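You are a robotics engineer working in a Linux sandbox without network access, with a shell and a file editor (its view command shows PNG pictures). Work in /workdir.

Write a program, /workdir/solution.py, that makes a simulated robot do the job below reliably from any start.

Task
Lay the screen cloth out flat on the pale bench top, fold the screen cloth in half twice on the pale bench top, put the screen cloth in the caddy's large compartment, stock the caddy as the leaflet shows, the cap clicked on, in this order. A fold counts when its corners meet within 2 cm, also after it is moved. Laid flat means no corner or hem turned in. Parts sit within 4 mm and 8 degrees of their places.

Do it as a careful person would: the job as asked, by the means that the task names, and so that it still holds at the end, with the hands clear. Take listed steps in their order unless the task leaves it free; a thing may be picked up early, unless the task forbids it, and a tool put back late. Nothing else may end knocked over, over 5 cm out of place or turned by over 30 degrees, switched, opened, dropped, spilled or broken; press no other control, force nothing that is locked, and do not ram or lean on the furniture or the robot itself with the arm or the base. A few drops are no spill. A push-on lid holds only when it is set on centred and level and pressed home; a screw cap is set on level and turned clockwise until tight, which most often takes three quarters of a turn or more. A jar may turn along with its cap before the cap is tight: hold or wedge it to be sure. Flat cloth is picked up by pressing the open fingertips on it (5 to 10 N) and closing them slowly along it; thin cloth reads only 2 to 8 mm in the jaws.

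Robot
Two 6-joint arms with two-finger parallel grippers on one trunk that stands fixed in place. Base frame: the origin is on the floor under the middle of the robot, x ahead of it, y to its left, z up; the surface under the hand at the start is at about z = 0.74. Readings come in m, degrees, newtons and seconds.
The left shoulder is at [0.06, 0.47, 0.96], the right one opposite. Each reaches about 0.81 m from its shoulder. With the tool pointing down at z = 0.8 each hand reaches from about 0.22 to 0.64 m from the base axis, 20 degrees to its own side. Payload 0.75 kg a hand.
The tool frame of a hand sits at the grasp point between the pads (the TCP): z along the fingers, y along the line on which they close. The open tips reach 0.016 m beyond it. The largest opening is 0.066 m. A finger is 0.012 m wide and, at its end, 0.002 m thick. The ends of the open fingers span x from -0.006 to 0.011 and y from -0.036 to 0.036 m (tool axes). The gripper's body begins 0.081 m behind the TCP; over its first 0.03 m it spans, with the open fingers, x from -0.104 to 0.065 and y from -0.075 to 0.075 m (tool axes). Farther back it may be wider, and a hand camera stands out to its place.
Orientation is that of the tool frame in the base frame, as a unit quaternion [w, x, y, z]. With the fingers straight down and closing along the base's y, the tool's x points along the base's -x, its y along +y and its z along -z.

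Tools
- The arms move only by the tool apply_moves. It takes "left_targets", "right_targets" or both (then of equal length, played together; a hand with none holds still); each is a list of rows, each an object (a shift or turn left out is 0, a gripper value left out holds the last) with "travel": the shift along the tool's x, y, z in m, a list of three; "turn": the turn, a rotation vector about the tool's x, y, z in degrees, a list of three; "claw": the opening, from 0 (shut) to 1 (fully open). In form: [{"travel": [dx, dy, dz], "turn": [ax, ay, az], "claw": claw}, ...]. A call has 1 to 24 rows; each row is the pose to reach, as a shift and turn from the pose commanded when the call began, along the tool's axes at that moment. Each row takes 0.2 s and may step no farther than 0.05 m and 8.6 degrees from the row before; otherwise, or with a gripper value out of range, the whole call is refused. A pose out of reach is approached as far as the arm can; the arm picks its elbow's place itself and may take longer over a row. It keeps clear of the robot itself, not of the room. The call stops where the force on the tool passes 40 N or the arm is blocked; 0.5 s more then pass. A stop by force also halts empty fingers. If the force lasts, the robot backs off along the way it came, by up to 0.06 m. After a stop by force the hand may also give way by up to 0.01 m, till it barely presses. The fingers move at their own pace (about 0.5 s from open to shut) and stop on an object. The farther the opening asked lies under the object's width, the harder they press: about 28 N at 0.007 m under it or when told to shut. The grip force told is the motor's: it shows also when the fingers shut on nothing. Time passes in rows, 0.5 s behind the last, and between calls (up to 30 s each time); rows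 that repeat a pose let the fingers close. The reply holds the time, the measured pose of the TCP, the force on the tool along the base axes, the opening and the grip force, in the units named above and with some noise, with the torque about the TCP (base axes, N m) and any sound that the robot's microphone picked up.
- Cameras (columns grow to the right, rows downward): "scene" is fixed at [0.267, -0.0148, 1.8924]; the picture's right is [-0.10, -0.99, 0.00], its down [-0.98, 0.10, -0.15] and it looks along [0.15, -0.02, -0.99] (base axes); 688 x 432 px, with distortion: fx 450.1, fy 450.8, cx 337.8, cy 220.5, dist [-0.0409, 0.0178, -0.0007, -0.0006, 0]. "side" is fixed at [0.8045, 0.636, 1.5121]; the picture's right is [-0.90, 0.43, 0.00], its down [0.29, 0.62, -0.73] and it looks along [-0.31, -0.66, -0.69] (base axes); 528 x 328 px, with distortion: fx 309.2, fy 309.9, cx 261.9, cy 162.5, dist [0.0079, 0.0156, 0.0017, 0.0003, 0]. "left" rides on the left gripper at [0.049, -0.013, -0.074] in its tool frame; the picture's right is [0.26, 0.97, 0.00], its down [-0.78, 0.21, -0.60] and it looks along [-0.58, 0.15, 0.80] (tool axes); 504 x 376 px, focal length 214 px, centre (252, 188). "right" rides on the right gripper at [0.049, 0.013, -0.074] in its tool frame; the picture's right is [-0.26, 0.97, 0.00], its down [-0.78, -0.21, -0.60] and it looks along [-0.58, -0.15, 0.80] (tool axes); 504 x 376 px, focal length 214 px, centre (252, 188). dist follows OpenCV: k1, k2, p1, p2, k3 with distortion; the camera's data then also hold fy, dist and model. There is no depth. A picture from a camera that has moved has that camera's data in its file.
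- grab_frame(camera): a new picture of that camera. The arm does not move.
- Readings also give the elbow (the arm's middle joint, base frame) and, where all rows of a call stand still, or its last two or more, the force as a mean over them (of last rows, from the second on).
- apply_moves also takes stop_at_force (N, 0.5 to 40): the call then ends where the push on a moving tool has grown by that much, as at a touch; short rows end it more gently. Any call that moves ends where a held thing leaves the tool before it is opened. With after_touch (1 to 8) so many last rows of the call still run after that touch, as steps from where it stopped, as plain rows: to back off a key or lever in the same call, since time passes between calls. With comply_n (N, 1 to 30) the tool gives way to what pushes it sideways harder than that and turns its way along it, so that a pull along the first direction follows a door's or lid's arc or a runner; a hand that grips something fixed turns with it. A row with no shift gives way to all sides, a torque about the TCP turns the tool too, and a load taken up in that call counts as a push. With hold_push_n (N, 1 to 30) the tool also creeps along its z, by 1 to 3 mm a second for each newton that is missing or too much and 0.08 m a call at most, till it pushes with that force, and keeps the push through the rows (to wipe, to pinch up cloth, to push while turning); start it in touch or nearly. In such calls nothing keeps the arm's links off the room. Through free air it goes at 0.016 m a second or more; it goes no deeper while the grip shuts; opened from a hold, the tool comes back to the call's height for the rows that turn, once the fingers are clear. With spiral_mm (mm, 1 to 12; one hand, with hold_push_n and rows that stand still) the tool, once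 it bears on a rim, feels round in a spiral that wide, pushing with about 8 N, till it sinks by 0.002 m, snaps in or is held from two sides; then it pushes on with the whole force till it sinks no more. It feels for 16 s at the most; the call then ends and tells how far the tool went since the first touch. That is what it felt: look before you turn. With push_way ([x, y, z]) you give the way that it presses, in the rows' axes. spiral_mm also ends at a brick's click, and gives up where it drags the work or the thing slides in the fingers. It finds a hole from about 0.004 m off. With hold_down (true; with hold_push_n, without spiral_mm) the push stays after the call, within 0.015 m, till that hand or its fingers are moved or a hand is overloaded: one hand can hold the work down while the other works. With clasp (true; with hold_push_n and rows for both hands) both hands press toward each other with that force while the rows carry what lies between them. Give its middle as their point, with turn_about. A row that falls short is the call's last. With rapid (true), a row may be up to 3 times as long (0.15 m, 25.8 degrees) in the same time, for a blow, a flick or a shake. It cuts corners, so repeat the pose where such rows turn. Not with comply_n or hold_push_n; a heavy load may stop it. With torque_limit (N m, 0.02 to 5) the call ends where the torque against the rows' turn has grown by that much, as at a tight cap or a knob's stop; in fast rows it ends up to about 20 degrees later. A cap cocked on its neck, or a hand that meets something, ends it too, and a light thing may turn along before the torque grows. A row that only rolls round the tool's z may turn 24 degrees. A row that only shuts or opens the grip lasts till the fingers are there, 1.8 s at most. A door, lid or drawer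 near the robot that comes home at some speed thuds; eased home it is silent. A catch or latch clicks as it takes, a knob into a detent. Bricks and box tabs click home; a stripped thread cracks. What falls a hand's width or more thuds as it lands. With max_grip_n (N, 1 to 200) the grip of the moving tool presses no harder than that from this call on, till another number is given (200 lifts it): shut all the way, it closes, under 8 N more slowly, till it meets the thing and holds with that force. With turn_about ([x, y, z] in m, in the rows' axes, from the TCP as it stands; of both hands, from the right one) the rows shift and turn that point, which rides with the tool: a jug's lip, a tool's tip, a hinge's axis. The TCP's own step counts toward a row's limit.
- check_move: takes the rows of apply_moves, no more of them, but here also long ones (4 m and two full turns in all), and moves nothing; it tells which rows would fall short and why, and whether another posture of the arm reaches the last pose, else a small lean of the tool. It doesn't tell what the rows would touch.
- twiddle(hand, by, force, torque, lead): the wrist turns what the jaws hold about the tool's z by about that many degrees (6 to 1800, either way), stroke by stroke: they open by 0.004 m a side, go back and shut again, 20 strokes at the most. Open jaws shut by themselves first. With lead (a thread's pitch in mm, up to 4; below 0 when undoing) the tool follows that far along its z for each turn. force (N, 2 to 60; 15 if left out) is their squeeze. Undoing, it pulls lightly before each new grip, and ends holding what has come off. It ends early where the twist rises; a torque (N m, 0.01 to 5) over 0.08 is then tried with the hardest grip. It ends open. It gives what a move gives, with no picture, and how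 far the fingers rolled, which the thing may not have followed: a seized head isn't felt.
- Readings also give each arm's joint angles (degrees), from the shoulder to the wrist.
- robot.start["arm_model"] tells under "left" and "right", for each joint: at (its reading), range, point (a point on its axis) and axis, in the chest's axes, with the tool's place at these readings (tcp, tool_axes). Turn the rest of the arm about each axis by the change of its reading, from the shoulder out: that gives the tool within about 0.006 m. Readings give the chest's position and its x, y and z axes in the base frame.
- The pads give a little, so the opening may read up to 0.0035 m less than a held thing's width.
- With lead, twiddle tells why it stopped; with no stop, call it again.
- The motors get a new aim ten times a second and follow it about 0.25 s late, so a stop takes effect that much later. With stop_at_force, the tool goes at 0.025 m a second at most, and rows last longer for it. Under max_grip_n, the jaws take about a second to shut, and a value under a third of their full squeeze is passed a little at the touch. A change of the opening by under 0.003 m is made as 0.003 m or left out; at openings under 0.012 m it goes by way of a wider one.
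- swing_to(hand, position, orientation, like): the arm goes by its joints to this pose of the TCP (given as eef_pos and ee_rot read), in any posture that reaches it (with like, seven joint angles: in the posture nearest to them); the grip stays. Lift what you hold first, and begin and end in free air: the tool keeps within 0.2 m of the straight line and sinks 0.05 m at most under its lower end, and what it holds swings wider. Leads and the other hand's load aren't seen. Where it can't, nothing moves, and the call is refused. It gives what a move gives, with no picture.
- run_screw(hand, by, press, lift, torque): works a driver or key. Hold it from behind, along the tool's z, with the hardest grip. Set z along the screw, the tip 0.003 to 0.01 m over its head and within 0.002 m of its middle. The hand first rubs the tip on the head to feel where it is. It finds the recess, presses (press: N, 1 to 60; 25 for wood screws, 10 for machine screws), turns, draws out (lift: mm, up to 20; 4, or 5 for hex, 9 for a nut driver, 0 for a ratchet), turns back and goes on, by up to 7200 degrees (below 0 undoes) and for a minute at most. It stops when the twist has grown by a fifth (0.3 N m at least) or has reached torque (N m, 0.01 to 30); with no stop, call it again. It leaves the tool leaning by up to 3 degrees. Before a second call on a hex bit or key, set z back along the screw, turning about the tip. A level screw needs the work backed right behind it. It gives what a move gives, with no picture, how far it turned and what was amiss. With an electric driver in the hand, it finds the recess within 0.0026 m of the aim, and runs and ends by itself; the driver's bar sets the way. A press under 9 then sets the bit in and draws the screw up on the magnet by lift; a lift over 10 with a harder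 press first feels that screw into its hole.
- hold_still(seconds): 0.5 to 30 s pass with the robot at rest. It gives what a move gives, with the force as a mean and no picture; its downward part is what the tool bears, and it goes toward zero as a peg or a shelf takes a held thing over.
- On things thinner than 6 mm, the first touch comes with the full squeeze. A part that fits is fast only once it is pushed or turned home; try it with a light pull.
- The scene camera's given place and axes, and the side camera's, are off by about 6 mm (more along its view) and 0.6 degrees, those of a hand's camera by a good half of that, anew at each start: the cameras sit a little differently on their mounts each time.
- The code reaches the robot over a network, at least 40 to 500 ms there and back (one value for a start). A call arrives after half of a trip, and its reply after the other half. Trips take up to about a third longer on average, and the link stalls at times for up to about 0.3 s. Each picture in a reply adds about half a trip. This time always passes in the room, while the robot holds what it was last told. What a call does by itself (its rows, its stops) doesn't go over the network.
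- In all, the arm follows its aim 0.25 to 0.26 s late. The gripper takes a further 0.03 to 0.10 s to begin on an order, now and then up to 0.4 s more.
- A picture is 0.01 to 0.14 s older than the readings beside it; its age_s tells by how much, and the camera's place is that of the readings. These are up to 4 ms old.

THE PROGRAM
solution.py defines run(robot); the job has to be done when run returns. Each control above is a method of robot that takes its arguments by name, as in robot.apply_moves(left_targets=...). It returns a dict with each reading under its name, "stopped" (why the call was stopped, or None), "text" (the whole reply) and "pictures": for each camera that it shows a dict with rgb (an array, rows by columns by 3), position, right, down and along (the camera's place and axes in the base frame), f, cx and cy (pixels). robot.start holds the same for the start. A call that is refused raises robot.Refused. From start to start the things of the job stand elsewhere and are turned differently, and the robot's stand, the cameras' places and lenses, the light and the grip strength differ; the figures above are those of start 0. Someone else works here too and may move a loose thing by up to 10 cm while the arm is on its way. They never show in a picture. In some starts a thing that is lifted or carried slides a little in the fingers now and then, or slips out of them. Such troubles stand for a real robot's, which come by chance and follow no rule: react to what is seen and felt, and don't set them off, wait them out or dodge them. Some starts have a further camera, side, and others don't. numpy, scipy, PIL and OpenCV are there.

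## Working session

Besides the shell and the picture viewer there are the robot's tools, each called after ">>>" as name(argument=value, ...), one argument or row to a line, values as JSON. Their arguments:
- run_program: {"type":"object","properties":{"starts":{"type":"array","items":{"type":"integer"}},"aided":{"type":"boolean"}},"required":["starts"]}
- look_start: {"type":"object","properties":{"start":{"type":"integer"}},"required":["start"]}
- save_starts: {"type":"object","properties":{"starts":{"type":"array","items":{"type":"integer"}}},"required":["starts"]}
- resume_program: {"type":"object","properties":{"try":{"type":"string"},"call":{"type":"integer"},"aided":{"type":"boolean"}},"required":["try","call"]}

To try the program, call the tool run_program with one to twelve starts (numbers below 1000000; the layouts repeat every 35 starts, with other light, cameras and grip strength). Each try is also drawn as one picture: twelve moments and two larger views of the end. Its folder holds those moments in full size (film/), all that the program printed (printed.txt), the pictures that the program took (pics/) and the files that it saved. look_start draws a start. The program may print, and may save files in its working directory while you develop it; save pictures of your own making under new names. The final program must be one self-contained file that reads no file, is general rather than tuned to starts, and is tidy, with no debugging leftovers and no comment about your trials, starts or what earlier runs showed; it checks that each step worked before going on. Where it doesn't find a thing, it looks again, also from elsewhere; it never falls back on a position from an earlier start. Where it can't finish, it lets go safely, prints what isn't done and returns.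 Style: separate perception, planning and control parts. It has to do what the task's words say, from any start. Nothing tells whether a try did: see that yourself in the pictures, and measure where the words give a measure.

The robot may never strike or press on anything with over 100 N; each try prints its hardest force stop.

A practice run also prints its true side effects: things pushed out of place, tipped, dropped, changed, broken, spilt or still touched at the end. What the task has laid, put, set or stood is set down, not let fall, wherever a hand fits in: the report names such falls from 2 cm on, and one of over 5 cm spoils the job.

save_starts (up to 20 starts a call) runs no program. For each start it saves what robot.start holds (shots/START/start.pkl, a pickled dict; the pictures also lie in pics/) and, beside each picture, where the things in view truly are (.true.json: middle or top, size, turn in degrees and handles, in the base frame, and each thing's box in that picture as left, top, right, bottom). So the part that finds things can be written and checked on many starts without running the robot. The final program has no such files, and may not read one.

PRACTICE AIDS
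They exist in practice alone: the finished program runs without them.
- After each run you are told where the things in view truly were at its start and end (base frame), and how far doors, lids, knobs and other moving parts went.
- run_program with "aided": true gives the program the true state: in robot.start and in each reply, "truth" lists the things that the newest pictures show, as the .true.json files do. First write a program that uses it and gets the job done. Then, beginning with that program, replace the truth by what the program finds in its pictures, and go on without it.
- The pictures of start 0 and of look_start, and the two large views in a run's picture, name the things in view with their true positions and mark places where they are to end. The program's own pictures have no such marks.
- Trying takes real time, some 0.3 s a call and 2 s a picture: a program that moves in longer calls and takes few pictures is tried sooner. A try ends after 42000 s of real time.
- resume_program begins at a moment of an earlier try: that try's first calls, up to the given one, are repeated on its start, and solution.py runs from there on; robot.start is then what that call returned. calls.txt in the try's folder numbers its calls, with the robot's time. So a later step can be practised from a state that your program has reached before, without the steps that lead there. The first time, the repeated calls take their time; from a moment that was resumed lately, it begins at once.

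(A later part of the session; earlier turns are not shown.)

```bash
cd /workdir; wc -l src/*.py; cat src/00_head.py src/63_cloth_jobs.py src/70_run.py
```

```text
    28 src/00_head.py
   289 src/10_geometry.py
    76 src/20_percept_base.py
   200 src/21_calibration.py
   174 src/22_cloth_view.py
   339 src/23_things_view.py
   159 src/24_bench.py
    84 src/30_plan_base.py
   211 src/31_plan_hands.py
   209 src/32_plan_parts.py
   249 src/33_plan_cloth.py
   137 src/34_plan_folds.py
   268 src/50_control.py
   158 src/51_cloth_skills.py
   221 src/52_part_skills.py
    35 src/60_setup.py
   168 src/62_part_jobs.py
   189 src/63_cloth_jobs.py
    78 src/64_fold_jobs.py
    42 src/70_run.py
  3314 total
"""Spread and fold the screen cloth, put it in the caddy, and stock the caddy.

The file has five parts: geometry, perception, planning, control and the job.
Lengths are in metres, angles in degrees unless a name or a comment says otherwise.
"""
import copy
import itertools
from dataclasses import dataclass, field, replace
from functools import partial

import cv2
import numpy as np
from scipy.ndimage import map_coordinates
from scipy.optimize import brentq, least_squares, minimize
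from scipy.spatial.distance import cdist
from scipy.spatial.transform import Rotation

BENCH_Z = 0.74
SIDES = ("left", "right")
UP = np.array([0.0, 0.0, 1.0])


class Trouble(Exception):
    """A step could not be done."""


class Mishap(Trouble):
    """Something went wrong that a fresh look and another try may mend."""


# ======================================================================================
# The job: the cloth
# ======================================================================================

def hang_up(rig, bench, grips):
    """Lift the cloth by two pinches and pull it taut. Give the bar's key, the hands' twists and the ways to lay it down:
    it has to trail on the side of the hands on which it lay, or else the hem between them would be turned in."""
    paths, key = raising_bar(rig.errors, bench, grips)
    start, twists = bar_between(grips)
    beyond = (bench.cloth.middle - start[:2]) @ direction(start[3] + 90)
    pinch(rig, grips)
    follow(rig, paths)
    key = stretch(rig, key, twists)
    clog('hang')  #D
    return key, twists, TOWARDS if key[4] < 0.33 and beyond > 0 else AWAY


def needed(plan):
    if plan is None:
        raise Mishap("the hands have no way to do that with the cloth")
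    return plan


def stretch_and_lay(rig, bench, grips):
    """Hang the cloth up by two tips and lay it down; give the places where it was let go."""
    key, twists, ways = hang_up(rig, bench, grips)
    hang = 0.26 if abs(key[4] - HEM_GAP) < 0.03 else 0.21 if key[4] > 0.33 else 0.29
    follow(rig, needed(plan_bar_lay(rig.errors, bench, key, twists, Trail(paying_out(hang), sheet_shape(key[4], hang), ways)))[0])
    log('DID shallow', 'towards' if ways is TOWARDS else 'away', 'gap %.0f' % (1000 * key[4]))  #D
    return release(rig, SIDES)


def lay_smoothly(rig, bench, grips, last_held, turn_over):
    """Hang the cloth up by two pinches well inside a hem, and lay it down so that the flap beyond them falls outwards;
    or lay it down the other way, on its face."""
    hidden = np.clip(CLOTH_SIDE * (1 - bench.cloth.share), 0, 0.05)
    held_before = (cdist([grip.place for grip in grips.values()], last_held) < 0.09).any(1).all()
    flap, hang = DEEP_INSET - DEEP_OPENING / 2 + (0.6 if held_before else 0.15) * hidden, CLOTH_SIDE - DEEP_INSET - DEEP_OPENING / 2
    key, twists, ways = hang_up(rig, bench, grips)
    if turn_over:
        trail = Trail(paying_out(hang), sheet_shape(key[4], hang), AWAY if ways is TOWARDS else TOWARDS)
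    else:
        steps = np.subtract(paying_out(hang, flap + 0.017) + [(0, flap + 0.008)], [0.7 * flap, 0])
        trail = Trail([*steps, (0, 0.008)], sheet_shape(key[4], hang + 0.01, flap + 0.05), ways)
    follow(rig, needed(plan_bar_lay(rig.errors, bench, key, twists, trail))[0])
    log('DID', 'Flip' if turn_over else 'deep', 'towards' if ways is TOWARDS else 'away', 'gap %.0f flap %.0f' % (1000 * key[4], 1000 * flap))  #D
    return release(rig, SIDES)


def hang_and_lay(rig, grips, paths):
    pinch(rig, grips)
    follow(rig, paths)
    log('DID strip')  #D
    return release(rig, list(grips))


def pull_out_pleats(rig, bench):
    """Pull the cloth taut along its slack lines. A line that does not give ends in a hem that is turned in."""
    in_vain = []
    for _ in range(6):
        before = bench.cloth
        if before.share < 0.55 or not (pull := plan_pull(rig.errors, bench, in_vain)):
            return
        draw_along(rig, *pull[1:])
        log('DID pull', mm(pull[0]))  #D
        look_at_cloth(rig, bench)
        along = unit(pull[0][1] - pull[0][0])
        if bench.cloth.spread(along) < before.spread(along) + 0.0006:
            in_vain.append(pull[0])


def stroke_corners(rig, bench):
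    """Stroke each corner that falls short by a little outwards."""
    stroked = [bench.cloth.middle]
    while bench.cloth.share > 0.93:
        corners = bench.cloth.full_corners()
        lacks = -bench.cloth.depth(corners)
        corners = corners[(lacks > 0.0065) & (lacks < 0.026) & (cdist(corners, stroked).min(1) > 0.1)]
        if not len(corners):
            return
        stroked.append(corners[0])
        if plan := plan_stroke(rig.errors, bench, corners[0]):
            stroke(rig, *plan)
            log('DID k', mm(corners[0]))  #D
            look_at_cloth(rig, bench)


def smooth(rig, bench):
    """Mend what can be mended without lifting the cloth."""
    pull_out_pleats(rig, bench)
    slide_clear(rig, bench)
    stroke_corners(rig, bench)


def slide_clear(rig, bench):
    """Draw a cloth that is all but flat off the bench's edge and off the things beside it."""
    for _ in range(2):
        if bench.cloth.share > 0.9 and not lies_clear(bench) and (slide := plan_slide(rig.errors, bench)):
            draw_along(rig, *slide[1:])
            log('DID slide')  #D
            look_at_cloth(rig, bench)


def lies_clear(bench):
    return room_at(bench, bench.cloth.points).min() > 0.001


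def look_at_cloth(rig, bench):
    """See how the cloth lies. If it is not on the bench it may cling to a hand: open each over the bench and look again."""
    clear_room(rig, bench)
    for side in SIDES:
        if bench.cloth is None:
            rig.fetch(side, over_work_area(rig.arms[side].errors, bench, SAFE_Z + 0.15), rig.arms[side].opening)
            rig.move(side, over_work_area(rig.arms[side].errors, bench, BENCH_Z + 0.07))
            rig.grip({side: FULL_OPENING})
            clear_room(rig, bench)
    if bench.cloth is None:
        raise Trouble("the cloth cannot be found")
    csnap(bench.scene, bench, 'f%d' % next(SNAPS))  #D


@dataclass
class Progress:
    """How the spreading has gone of late."""
    last_held: np.ndarray       # places on the cloth that are not to be taken next
    mishaps: int = 0
    stalls: int = 0             # lays in a row after which the cloth was still doubled
    near_misses: int = 0        # lays in a row after which it was all but flat

    def note_lay(self, held, cloth):
        self.last_held, self.mishaps = held, 0
        self.stalls = self.stalls + 1 if cloth.share < 0.55 else 0
        self.near_misses = self.near_misses % 2 + (cloth.share > 0.92 and not lies_flat(cloth))


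def closed_corners(bench):
    """The corners of a folded cloth's outline that are not corners of the cloth itself."""
    if bench.fold_faces is None:
        return np.zeros((0, 2))
    corners, quartered = bench.cloth.points[bench.cloth.corners()], bench.cloth.share < 0.33
    openness = corners @ direction(heading(bench.fold_faces) + (135 if quartered else 180))
    return corners[np.argsort(openness)[:3 if quartered else 2]]


def spread_once(rig, bench, progress):
    """Lift the cloth and lay it down again, in the best way that it offers; give the places where it was let go.
    If it was all but flat twice, a corner is tucked under: then it is turned over, so that the corner can be stroked out."""
    held, turn_over = progress.last_held, progress.near_misses == 2
    if grips := plan_deep_hold(rig.errors, bench, held, progress.mishaps):
        held = lay_smoothly(rig, bench, grips, held, turn_over)
        look_at_cloth(rig, bench)
        if not turn_over:
            smooth(rig, bench)
        return held
    if grips := plan_two_hands(rig.errors, bench, held, 0.007 * (max(progress.stalls - 2, 0) % 4)):
        held = stretch_and_lay(rig, bench, grips)
    elif plan := plan_one_hand(rig.errors, bench, held, progress.mishaps):
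        held = hang_and_lay(rig, *plan)
    elif bench.berth < 0.15:
        bench.berth += 0.06
    else:
        raise Trouble("no hand can get at the cloth")
    look_at_cloth(rig, bench)
    if bench.cloth.share > 0.88 and bench.cloth.depth(bench.cloth.frame()).min() > -0.011:
        smooth(rig, bench)
    return held


def lay_flat(rig, bench, attempts=45):
    """Work on the cloth till it lies flat where the hands can fold it."""
    progress = Progress(closed_corners(bench))
    if bench.cloth.share > 0.8:
        smooth(rig, bench)
    for _ in range(attempts):
        if lies_flat(bench.cloth) and lies_clear(bench) and plan_first_fold(rig.errors, bench):
            return
        try:
            progress.note_lay(spread_once(rig, bench, progress), bench.cloth)
        except Mishap as mishap:
            log('MISHAP', mishap)  #D
            progress.mishaps += 1
            if progress.mishaps > 2:
                progress.last_held = np.array([arm.pose.tip[:2] for arm in rig.arms.values()])
            put_down_anyhow(rig, bench)
            look_at_cloth(rig, bench)
    if not lies_flat(bench.cloth):
        raise Trouble("the cloth could not be laid out flat")


# ======================================================================================
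# The job: from start to end
# ======================================================================================

def still_to_do(bench, done):
    """What is not done, in words."""
    return ([name for name, _, _ in CLOTH_STEPS if name not in done]
            + [f"put the {part.name} in its place" for part in STOCKING_ORDER if not bench or part not in bench.seated])


def wind_down(rig, bench):
    """Set down whatever is still held and take the hands away."""
    try:
        if bench:
            put_down_anyhow(rig, bench)
        rig.stow(*SIDES)
    except Trouble as trouble:
        print(f"The hands could not be taken away: {trouble}.")


def run(robot):
    rig, bench, done = Rig(robot), None, []
    rig = begin(robot)  #D
    try:
        bench = find_bench(rig, get_ready(rig))
        checkpoint(rig, 'ready')  #D
        for part in PARTS:
            search(rig, bench, part)
        put_cloth_away(rig, bench, done)
        stock_caddy(rig, bench)
        look_at_cloth(rig, bench)
        if not lies_in_caddy(bench, leeway=0.003):
            done.pop()
    except Trouble as trouble:
        log('TROUBLE', traceback.format_exc())  #D
        print(f"Stopped: {trouble}.")
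        wind_down(rig, bench)
    left = still_to_do(bench, done)
    log('END', left, 'real %.0f' % (time.time() - T0))  #D
    print(f"Not done: {'; '.join(left)}." if left else "The job is done.")
```

```bash
cd /workdir; cat src/33_plan_cloth.py src/64_fold_jobs.py
```

```text
# ======================================================================================
# Planning: spreading the cloth
# ======================================================================================

DEEP_INSET, DEEP_OPENING = 0.052, 0.045       # of pinches that leave the hem beyond them flat
HEM_GAP = CLOTH_SIDE - 0.024      # between two pinches at the ends of a hem
TOWARDS = {180 + turn: (turn / 25) ** 2 for turn in range(-40, 41, 10)}
AWAY = {turn: (turn / 25) ** 2 for turn in range(-40, 41, 10)}


def tip_spot(cloth, tip, ridge, slack, inset=0.027):
    return Spot(cloth.points[tip] - inset * cloth.outward(tip), ridge, slack)


def hem_spots(cloth, tips, deeper):
    """Spots by two tips. At a square corner the pinch lies close to the side, clear of the hem between them."""
    ends = cloth.points[list(tips)]
    full = np.array([cloth.full_corner(tip) for tip in tips])
    ends = np.where(length(full - ends)[:, None] < 0.009, (full + ends) / 2, ends)
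    along = unit(ends[1] - ends[0])
    inward = np.array([-along[1], along[0]]) * np.sign(np.cross(np.r_[along, 0], np.r_[cloth.middle - ends[0], 0])[2])
    spots = []
    for tip, end, way in zip(tips, ends, (along, -along)):
        spot, square = tip_spot(cloth, tip, heading(along), 75), end + (0.013 + deeper / 3) * way + (0.023 + deeper) * inward
        spots.append(replace(spot, place=square) if cloth.depth(square)[0] > 0.009 else spot)
    return spots


def tip_doubt(cloth, tip):
    """What speaks against a tip of the outline being one of the cloth's corners."""
    near, far = cloth.angles(0.018)[tip], cloth.angles(0.045)[tip]
    return (max(near - 105, 0) / 18) ** 2 + (max(far - 100, 0) / 22) ** 2


def tip_pairs(cloth, last_held):
    """Pairs of tips with what speaks against them: the ends of a hem are best, opposite corners next."""
    pairs = []
    for tips in itertools.combinations(cloth.tips()[:8], 2):
        ends = cloth.points[list(tips)]
        span = length(ends[1] - ends[0])
        hem = ((span - 0.287) / (0.022 if span > 0.287 else 0.04)) ** 2 + min((cloth.bulge(*tips) / 0.025) ** 2, 2.5)
        diagonal = 3.5 + ((span - 0.4) / 0.07) ** 2 + 10 * (cloth.share > 0.62)
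        held = (cdist(ends, last_held) < 0.06).any(1).sum()
        pairs.append((min(hem, diagonal) + sum(tip_doubt(cloth, tip) for tip in tips) + (0, 0.5, 8)[held], tips))
    return sorted(pairs, key=lambda pair: pair[0])


def plan_two_hands(errors, bench, last_held, deeper):
    """The best two pinches for stretching the cloth; or None. Deeper inside a corner they take its upper layer only."""
    cloth, solids = bench.cloth, bench.solids()
    best = (7.0 if cloth.share < 0.35 else 10.0 if cloth.share < 0.62 else 14.0, None)
    for cost, tips in tip_pairs(cloth, last_held):
        for order in (tips, tips[::-1]) if cost < best[0] else ():
            for grips in itertools.islice(pinch_pairs(errors, hem_spots(cloth, order, deeper), solids), 6):
                total = cost + 0.3 * sum(grip.cost for grip in grips.values())
                if total < best[0] and paths_clear(raising_bar(errors, bench, grips)[0], solids):
                    best = total, grips
    log('pairs', [(round(float(c), 1), mm(cloth.points[t[0]]), mm(cloth.points[t[1]])) for c, t in tip_pairs(cloth, last_held)[:3]], 'best %.1f' % best[0])  #D
    return best[1]


def raising_bar(errors, bench, grips):
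    """Paths that lift the cloth by two pinches and bring it before the robot, and the bar's key there."""
    key, twists = bar_between(grips, 0.035)
    top = np.array([bench.corner[0] / 2 + 0.31, bench.work_area().middle[1] / 2 + 0.05, BENCH_Z + 0.34, -90, key[4]])
    halfway = np.r_[0.6 * key[:2] + 0.2 * (bench.cloth.middle + top[:2]), BENCH_Z + 0.2, key[3:]]
    return bar_paths(errors, [key, halfway, top], twists), top


def plan_bar_lay(errors, bench, key, twists, trail, tilts=(0, 0)):
    """Paths that take a cloth that hangs from two hands down to the bench, and their heading; None if there are none."""
    best = np.inf, None
    for cost, end, way in trail.sites(bench, SIDES, key[4])[:30]:
        keys = trail.keys(end, way, wrap(way, 180) - 90, key[4])
        over = np.r_[keys[0, :2], max(keys[0, 2], min(key[2], keys[0, 2] + 0.03)), keys[0, 3:]]
        last = bar_paths(errors, keys[[-1, -1]], twists, tilts) if cost < best[0] else None
        cost += sum((path[-1].axes[2, 1] / 0.08) ** 2 for path in last.values()) if last else np.inf
        if cost < best[0] and paths_clear(paths := bar_paths(errors, [key, over, *keys], twists, tilts), bench.solids()):
            best = cost, (paths, way)
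            log('site', mm(end), way, 'cost %.1f' % cost)  #D
    return best[1]


def whole_hems(cloth, last_held):
    """The ends of the stretches of outline that look like whole hems, with what speaks against each; best first."""
    if cloth.share > 0.7:
        frame = cloth.frame()
        hems = [(frame[[k - 1, k]], 0.0) for k in range(4)]
    else:
        hems = [(cloth.points[list(tips)], 1 + sum(tip_doubt(cloth, tip) for tip in tips))
                for tips in itertools.combinations(cloth.tips()[:8], 2)]
    rated = []
    for ends, doubt in hems:
        doubt += ((length(ends[1] - ends[0]) - 0.29) / 0.015) ** 2 + ((np.minimum(cloth.depth(ends), 0) / 0.02) ** 2).sum()
        doubt += (abs(cloth.depth(np.linspace(*ends, 9)[2:-2])).max() / 0.012) ** 2
        rated.append((doubt + 3.0 * (cdist(ends, last_held) < 0.09).any(1).all(), ends))
    return sorted(rated, key=lambda hem: hem[0])


def deep_spots(cloth, ends, tries):
    """Spots by the two sides, so far inside a hem that a flap of cloth is left beyond the fingers."""
    along = unit(ends[1] - ends[0])
    inward = unit(cloth.middle - ends[0] - along * (along @ (cloth.middle - ends[0])))
    spots = []
    for end, way in zip(ends, (along, -along)):
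        places = end + (DEEP_INSET + 0.003 * tries) * inward + np.arange(-0.02, 0.06, 0.002)[:, None] * way
        inside = np.min([cloth.depth(places + off * inward) for off in (-0.02, 0, 0.02)], axis=0) > 0.015 + 0.004 * tries
        spots += [Spot(place, heading(along), 15, DEEP_OPENING) for place in places[inside][:1]]
    return spots


def plan_deep_hold(errors, bench, last_held, tries):
    """Pinches well inside a hem that lies out whole; or None."""
    best, solids = (5.0, None), bench.solids()
    for doubt, ends in whole_hems(bench.cloth, last_held):
        spots = deep_spots(bench.cloth, ends, tries) if doubt < best[0] else []
        for order in (spots, spots[::-1]) if len(spots) == 2 else ():
            for grips in itertools.islice(pinch_pairs(errors, order, solids), 6):
                cost = doubt + 0.5 * sum(grip.cost for grip in grips.values())
                if cost < best[0] and paths_clear(raising_bar(errors, bench, grips)[0], solids):
                    best = cost, grips
    log('hems', [(round(float(c), 1), mm(e.mean(0))) for c, e in whole_hems(bench.cloth, last_held)[:4]], 'best %.1f' % best[0])  #D
    return best[1]


def presses_at(errors, bench, rim, inward, shift):
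    """The ways for shut fingers to press on the cloth just inside a point of its rim and shift it, best first."""
    places = rim + np.arange(0.02, 0.1, 0.004)[:, None] * inward
    found, solids = [], bench.solids()
    for place in places[bench.cloth.depth(places) > 0.017][:7:3]:
        for turn in (0, -40, 40, -80, 80) if len(found) < 3 else ():
            yaw = heading(place - SHOULDER[errors.side][:2]) + turn
            tilt = max(level_tilt(errors.side, at_height(at, BENCH_Z - 0.005), yaw) for at in (place, place + shift))
            options = (Pinch(place, yaw, tilt + more, 0.0, ((tilt + more) / 30) ** 2 + (length(place - rim) / 0.04) ** 2 + (turn / 200) ** 2)
                       for more in (0, 15, -15))
            found += itertools.islice((press for press in options if press.possible(errors, solids)
                                       and replace(press, place=place + shift).possible(errors, solids)), 1)
    return sorted(found, key=lambda press: press.cost)


def plan_draw(errors, bench, options):
    """The best of some options (cost, two points of the rim, the ways in from them, their shifts): its points,
    and the hands' presses and shifts; or None."""
    best = np.inf, None
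    for (cost, *ends), order in itertools.product(sorted(options, key=lambda option: option[0]), (1, -1)):
        ways = [presses_at(errors[side], bench, *end) if cost < best[0] else [] for side, *end in zip(SIDES[::order], *ends)]
        for pair in itertools.product(*ways):
            total, presses = cost + pair[0].cost + pair[1].cost, dict(zip(SIDES[::order], pair))
            if total < best[0] and both_fit(errors, presses):
                best = total, (ends[0], presses, dict(zip(SIDES[::order], ends[2])))
    return best[1]


def slack_lines(cloth):
    """Lines across the cloth that are too short, each with its lack. A pull along the weave cannot do harm,
    but a diagonal must not be drawn longer than the weave allows, or it rises in a ridge."""
    frame, weave = cloth.frame(), cloth.weave()
    spans = length(weave[:, :, 1] - weave[:, :, 0])
    diagonal = length(np.minimum(spans.max(1), CLOTH_SIDE - 0.002))
    lines = [(ends, CLOTH_SIDE - span) for ends, span in zip(weave.reshape(-1, 2, 2), spans.flat) if span < CLOTH_SIDE - 0.009]
    return lines + [(ends, min(lack, 0.06)) for ends in (frame[::2], frame[1::2]) if (lack := diagonal - length(ends[1] - ends[0])) > 0.006]


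def plan_pull(errors, bench, in_vain):
    """How to pull the cloth taut along a slack line, unless such a line has been pulled in vain; or None."""
    options = []
    for (ends, lack), share in itertools.product(slack_lines(bench.cloth), (0.5, 0.3, 0.7, 0.1, 0.9)):
        inward = unit(ends[::-1] - ends)
        shifts = -inward * (lack * np.array([[share], [1 - share]]) + 0.01)
        cramped = ((np.maximum(0.02 - room_at(bench, ends + shifts), 0) / 0.015) ** 2).sum()
        if all(abs(inward[0] @ unit(other[1] - other[0])) < 0.9 for other in in_vain):
            options.append((cramped + abs(share - 0.5) - lack / 0.008, ends, inward, shifts))
    log('slack', [(mm(e.mean(0)), round(float(heading(e[1] - e[0]))), round(1000 * l)) for e, l in slack_lines(bench.cloth)])  #D
    return plan_draw(errors, bench, options)


def plan_stroke(errors, bench, corner):
    """How one finger pins the cloth inside a turned-up corner while the other sweeps out over it:
    the hand, and its grips at the start and at the end; or None."""
    outward, solids, options = unit(corner - bench.cloth.middle), bench.solids(), []
    width = min(0.02 - 2 * bench.cloth.depth(corner)[0], FULL_OPENING - 0.004)
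    for side in SIDES:
        for end in pinches(errors[side], Spot(corner - (width / 2 - 0.002) * outward, heading(outward) + 90, 15, width + 0.004), solids):
            end = end.dipping(heading(-outward), 3)
            start = replace(end, place=end.place - (end.opening - 0.006) / 2 * outward, opening=0.006)
            options += [(side, start, end)] if start.possible(errors[side], solids) else []
    return min(options, key=lambda option: option[2].cost, default=None)


def plan_slide(errors, bench):
    """How to draw a flat cloth by its leading hem to where it has more room; or None."""
    frame, options = bench.cloth.frame(), []
    room = lambda shift: min(room_at(bench, bench.cloth.points + shift).min(), 0.015)
    for k, turn, way in itertools.product(range(4), (-45, 0, 45), (0.015, 0.03, 0.045)):
        corners = frame[[k - 1, k]]
        ahead = direction(heading(corners.mean(0) - bench.cloth.middle) + turn)
        if room(way * ahead) > room(0) + 0.005:
            options.append(((0.015 - room(way * ahead)) / 0.002 + abs(turn) / 45 + way / 0.03,
                            corners, unit(bench.cloth.middle - corners), np.array([(way + 0.008) * ahead] * 2)))
    return plan_draw(errors, bench, options)


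def sheet_shape(gap, hang, ahead=0.035):
    """The outline of a cloth that trails behind a bar: a triangle behind a long bar, else a rectangle."""
    half = gap / 2 + 0.012
    back = 0.03 if gap > 0.33 else half
    return [(ahead, half), (-hang, back), (-hang, -back), (ahead, -half)]


def on_floor(bench, spot):
    """The spot, raised if it lies in the caddy or on the tray."""
    return replace(spot, floor=BENCH_Z + 2 * LINING * (bench.floor_at(spot.place) > BENCH_Z))


def inner_spots(bench):
    """Spots well inside a cloth whose tips no hand can get at."""
    cloth = bench.cloth
    places = np.vstack([cloth.middle, (cloth.middle + cloth.points[::len(cloth.points) // 6]) / 2])
    return [on_floor(bench, Spot(place, 0, 90, 0.045)) for place in places[(cloth.depth(places) > 0.015) & (bench.floor_at(places) > 0)]]


def plan_one_hand(errors, bench, last_held, tries):
    """A pinch at a tip, and a path that lets the cloth hang from it and lays it out as a strip; or None."""
    cloth, solids, options = bench.cloth, bench.solids(), []
    tips = cloth.tips(widest=170)
    for tip, side in itertools.product(tips[:8], SIDES):
        spot = on_floor(bench, tip_spot(cloth, tip, heading(cloth.outward(tip)), 60, 0.025 + 0.006 * min(tries, 3)))
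        held_before = len(last_held) and length(last_held - spot.place).min() < 0.04
        merit = length(cloth.points[tip] - cloth.middle) / 0.05 - tip_doubt(cloth, tip) - 3 * held_before
        options += [(0.3 * grip.cost - merit, side, grip) for grip in pinches(errors[side], spot, solids)[:3]]
    for spot, side in itertools.product(inner_spots(bench) if not options else (), SIDES):
        options += [(grip.cost, side, grip) for grip in pinches(errors[side], spot, solids)[:1]]
    hang = 0.385
    for _, side, grip in sorted(options, key=lambda option: option[0]):
        trail = Trail(paying_out(hang, 0.012), [(0.02, 0), (-0.25, 0.07), (-hang, 0), (-0.25, -0.07)],
                      {-MIRROR[side] * way: ((way - 70) / 25) ** 2 for way in range(30, 101, 10)})
        for _, end, way in trail.sites(bench, [side])[:12]:
            top = at_height(cloth.middle, BENCH_Z + hang + 0.13)
            yaw = heading(end - SHOULDER[side][:2]) if abs(wrap(grip.yaw - heading(top - SHOULDER[side]))) < 100 else grip.yaw
            keys = trail.keys(end, way, yaw, 0)
            rising = [grip.key(0.035), grip.key(0.09), [*(grip.place + top[:2]) / 2, BENCH_Z + 0.2, grip.yaw, 0], [*top, yaw, 0],
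                      [*(keys[0, :2] + top[:2]) / 2, top[2] - 0.02, yaw, 0]]
            paths = {side: hand_path(errors[side], filled_in([*rising, *keys]))}
            if paths_clear(paths, solids):
                log('strip', side, mm(grip.place), round(grip.yaw), grip.tilt, mm(end), way)  #D
                return {side: grip}, paths
    return None


# ======================================================================================
# The job: folding the cloth and putting it in the caddy
# ======================================================================================

def fold_once(rig, bench):
    grips, paths, way = needed(plan_first_fold(rig.errors, bench))
    pinch(rig, grips)
    follow(rig, paths)
    slip_out(rig, SIDES)
    bench.fold_faces = direction(way)


def fold_again(rig, bench):
    first, grips, paths, way = needed(plan_second_fold(rig.errors, bench))
    pinch(rig, {"left": first}, 5.0, RIDGE_LIFT)
    rig.move("left", grips["left"].above(RIDGE_LIFT), speed=0.06)
    take_ridge(rig, "right", grips["right"])
    film(rig, "both", ["side"])  #D
    follow(rig, paths)
    slip_out(rig, SIDES)
    bench.fold_faces = direction(way)
    look_at_cloth(rig, bench)
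    mid_hook(bench)  #D
    if lies_folded(bench.cloth, 2, leeway=0.01):
        draw_by_spine(rig, bench, UP_TO_CADDY)


def draw_by_spine(rig, bench, stations):
    closing, path = needed(plan_spine_draw(rig.errors["right"], bench, stations))
    scoop(rig, "right", closing)
    follow(rig, {"right": path})
    slip_out(rig, ["right"])
    rig.move("right", rig.arms["right"].goal.shifted(UP * (SAFE_Z - rig.arms["right"].goal.tip[2])))
    bench.fold_faces = direction(bench.caddy.yaw - 90)


def put_in_caddy(rig, bench):
    draw_by_spine(rig, bench, INTO_CADDY)


def lies_in_caddy(bench, leeway=0.0):
    return lies_folded(bench.cloth, 2, leeway) and bench.compartment().beside(bench.cloth.points).max() < 0.004


CLOTH_STEPS = [     # what is to be done, how, and what shows that it is done
    ("lay the cloth out flat", lay_flat, lambda bench: lies_flat(bench.cloth)),
    ("fold it in half", fold_once, lambda bench: lies_folded(bench.cloth, 1)),
    ("fold it in half again", fold_again, lambda bench: lies_folded(bench.cloth, 2) and lies_clear(bench)),
    ("put it in the caddy", put_in_caddy, lies_in_caddy)]


def put_cloth_away(rig, bench, done):
    """Go through the steps on the cloth, noting them in a list. A step that fails is tried again
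    if the cloth still lies as before; otherwise the work on the cloth begins anew."""
    look_at_cloth(rig, bench)
    failures = in_a_row = 0
    while len(done) < len(CLOTH_STEPS):
        name, step, shows = CLOTH_STEPS[len(done)]
        try:
            step(rig, bench)
            look_at_cloth(rig, bench)
            log('STEP', name, shows(bench), mm(bench.cloth.box()))  #D
            if not shows(bench):
                raise Mishap("the cloth does not lie as it should")
            done.append(name)
            in_a_row = 0
            stage_hook(rig, bench, len(done))  #D
        except Mishap as mishap:
            log('MISHAP', name, mishap)  #D
            put_down_anyhow(rig, bench)
            look_at_cloth(rig, bench)
            failures, in_a_row = failures + 1, in_a_row + 1
            if failures > 16:
                raise Trouble(mishap)
            if done and (in_a_row > 2 or not CLOTH_STEPS[len(done) - 1][2](bench)):
                done.clear()
```

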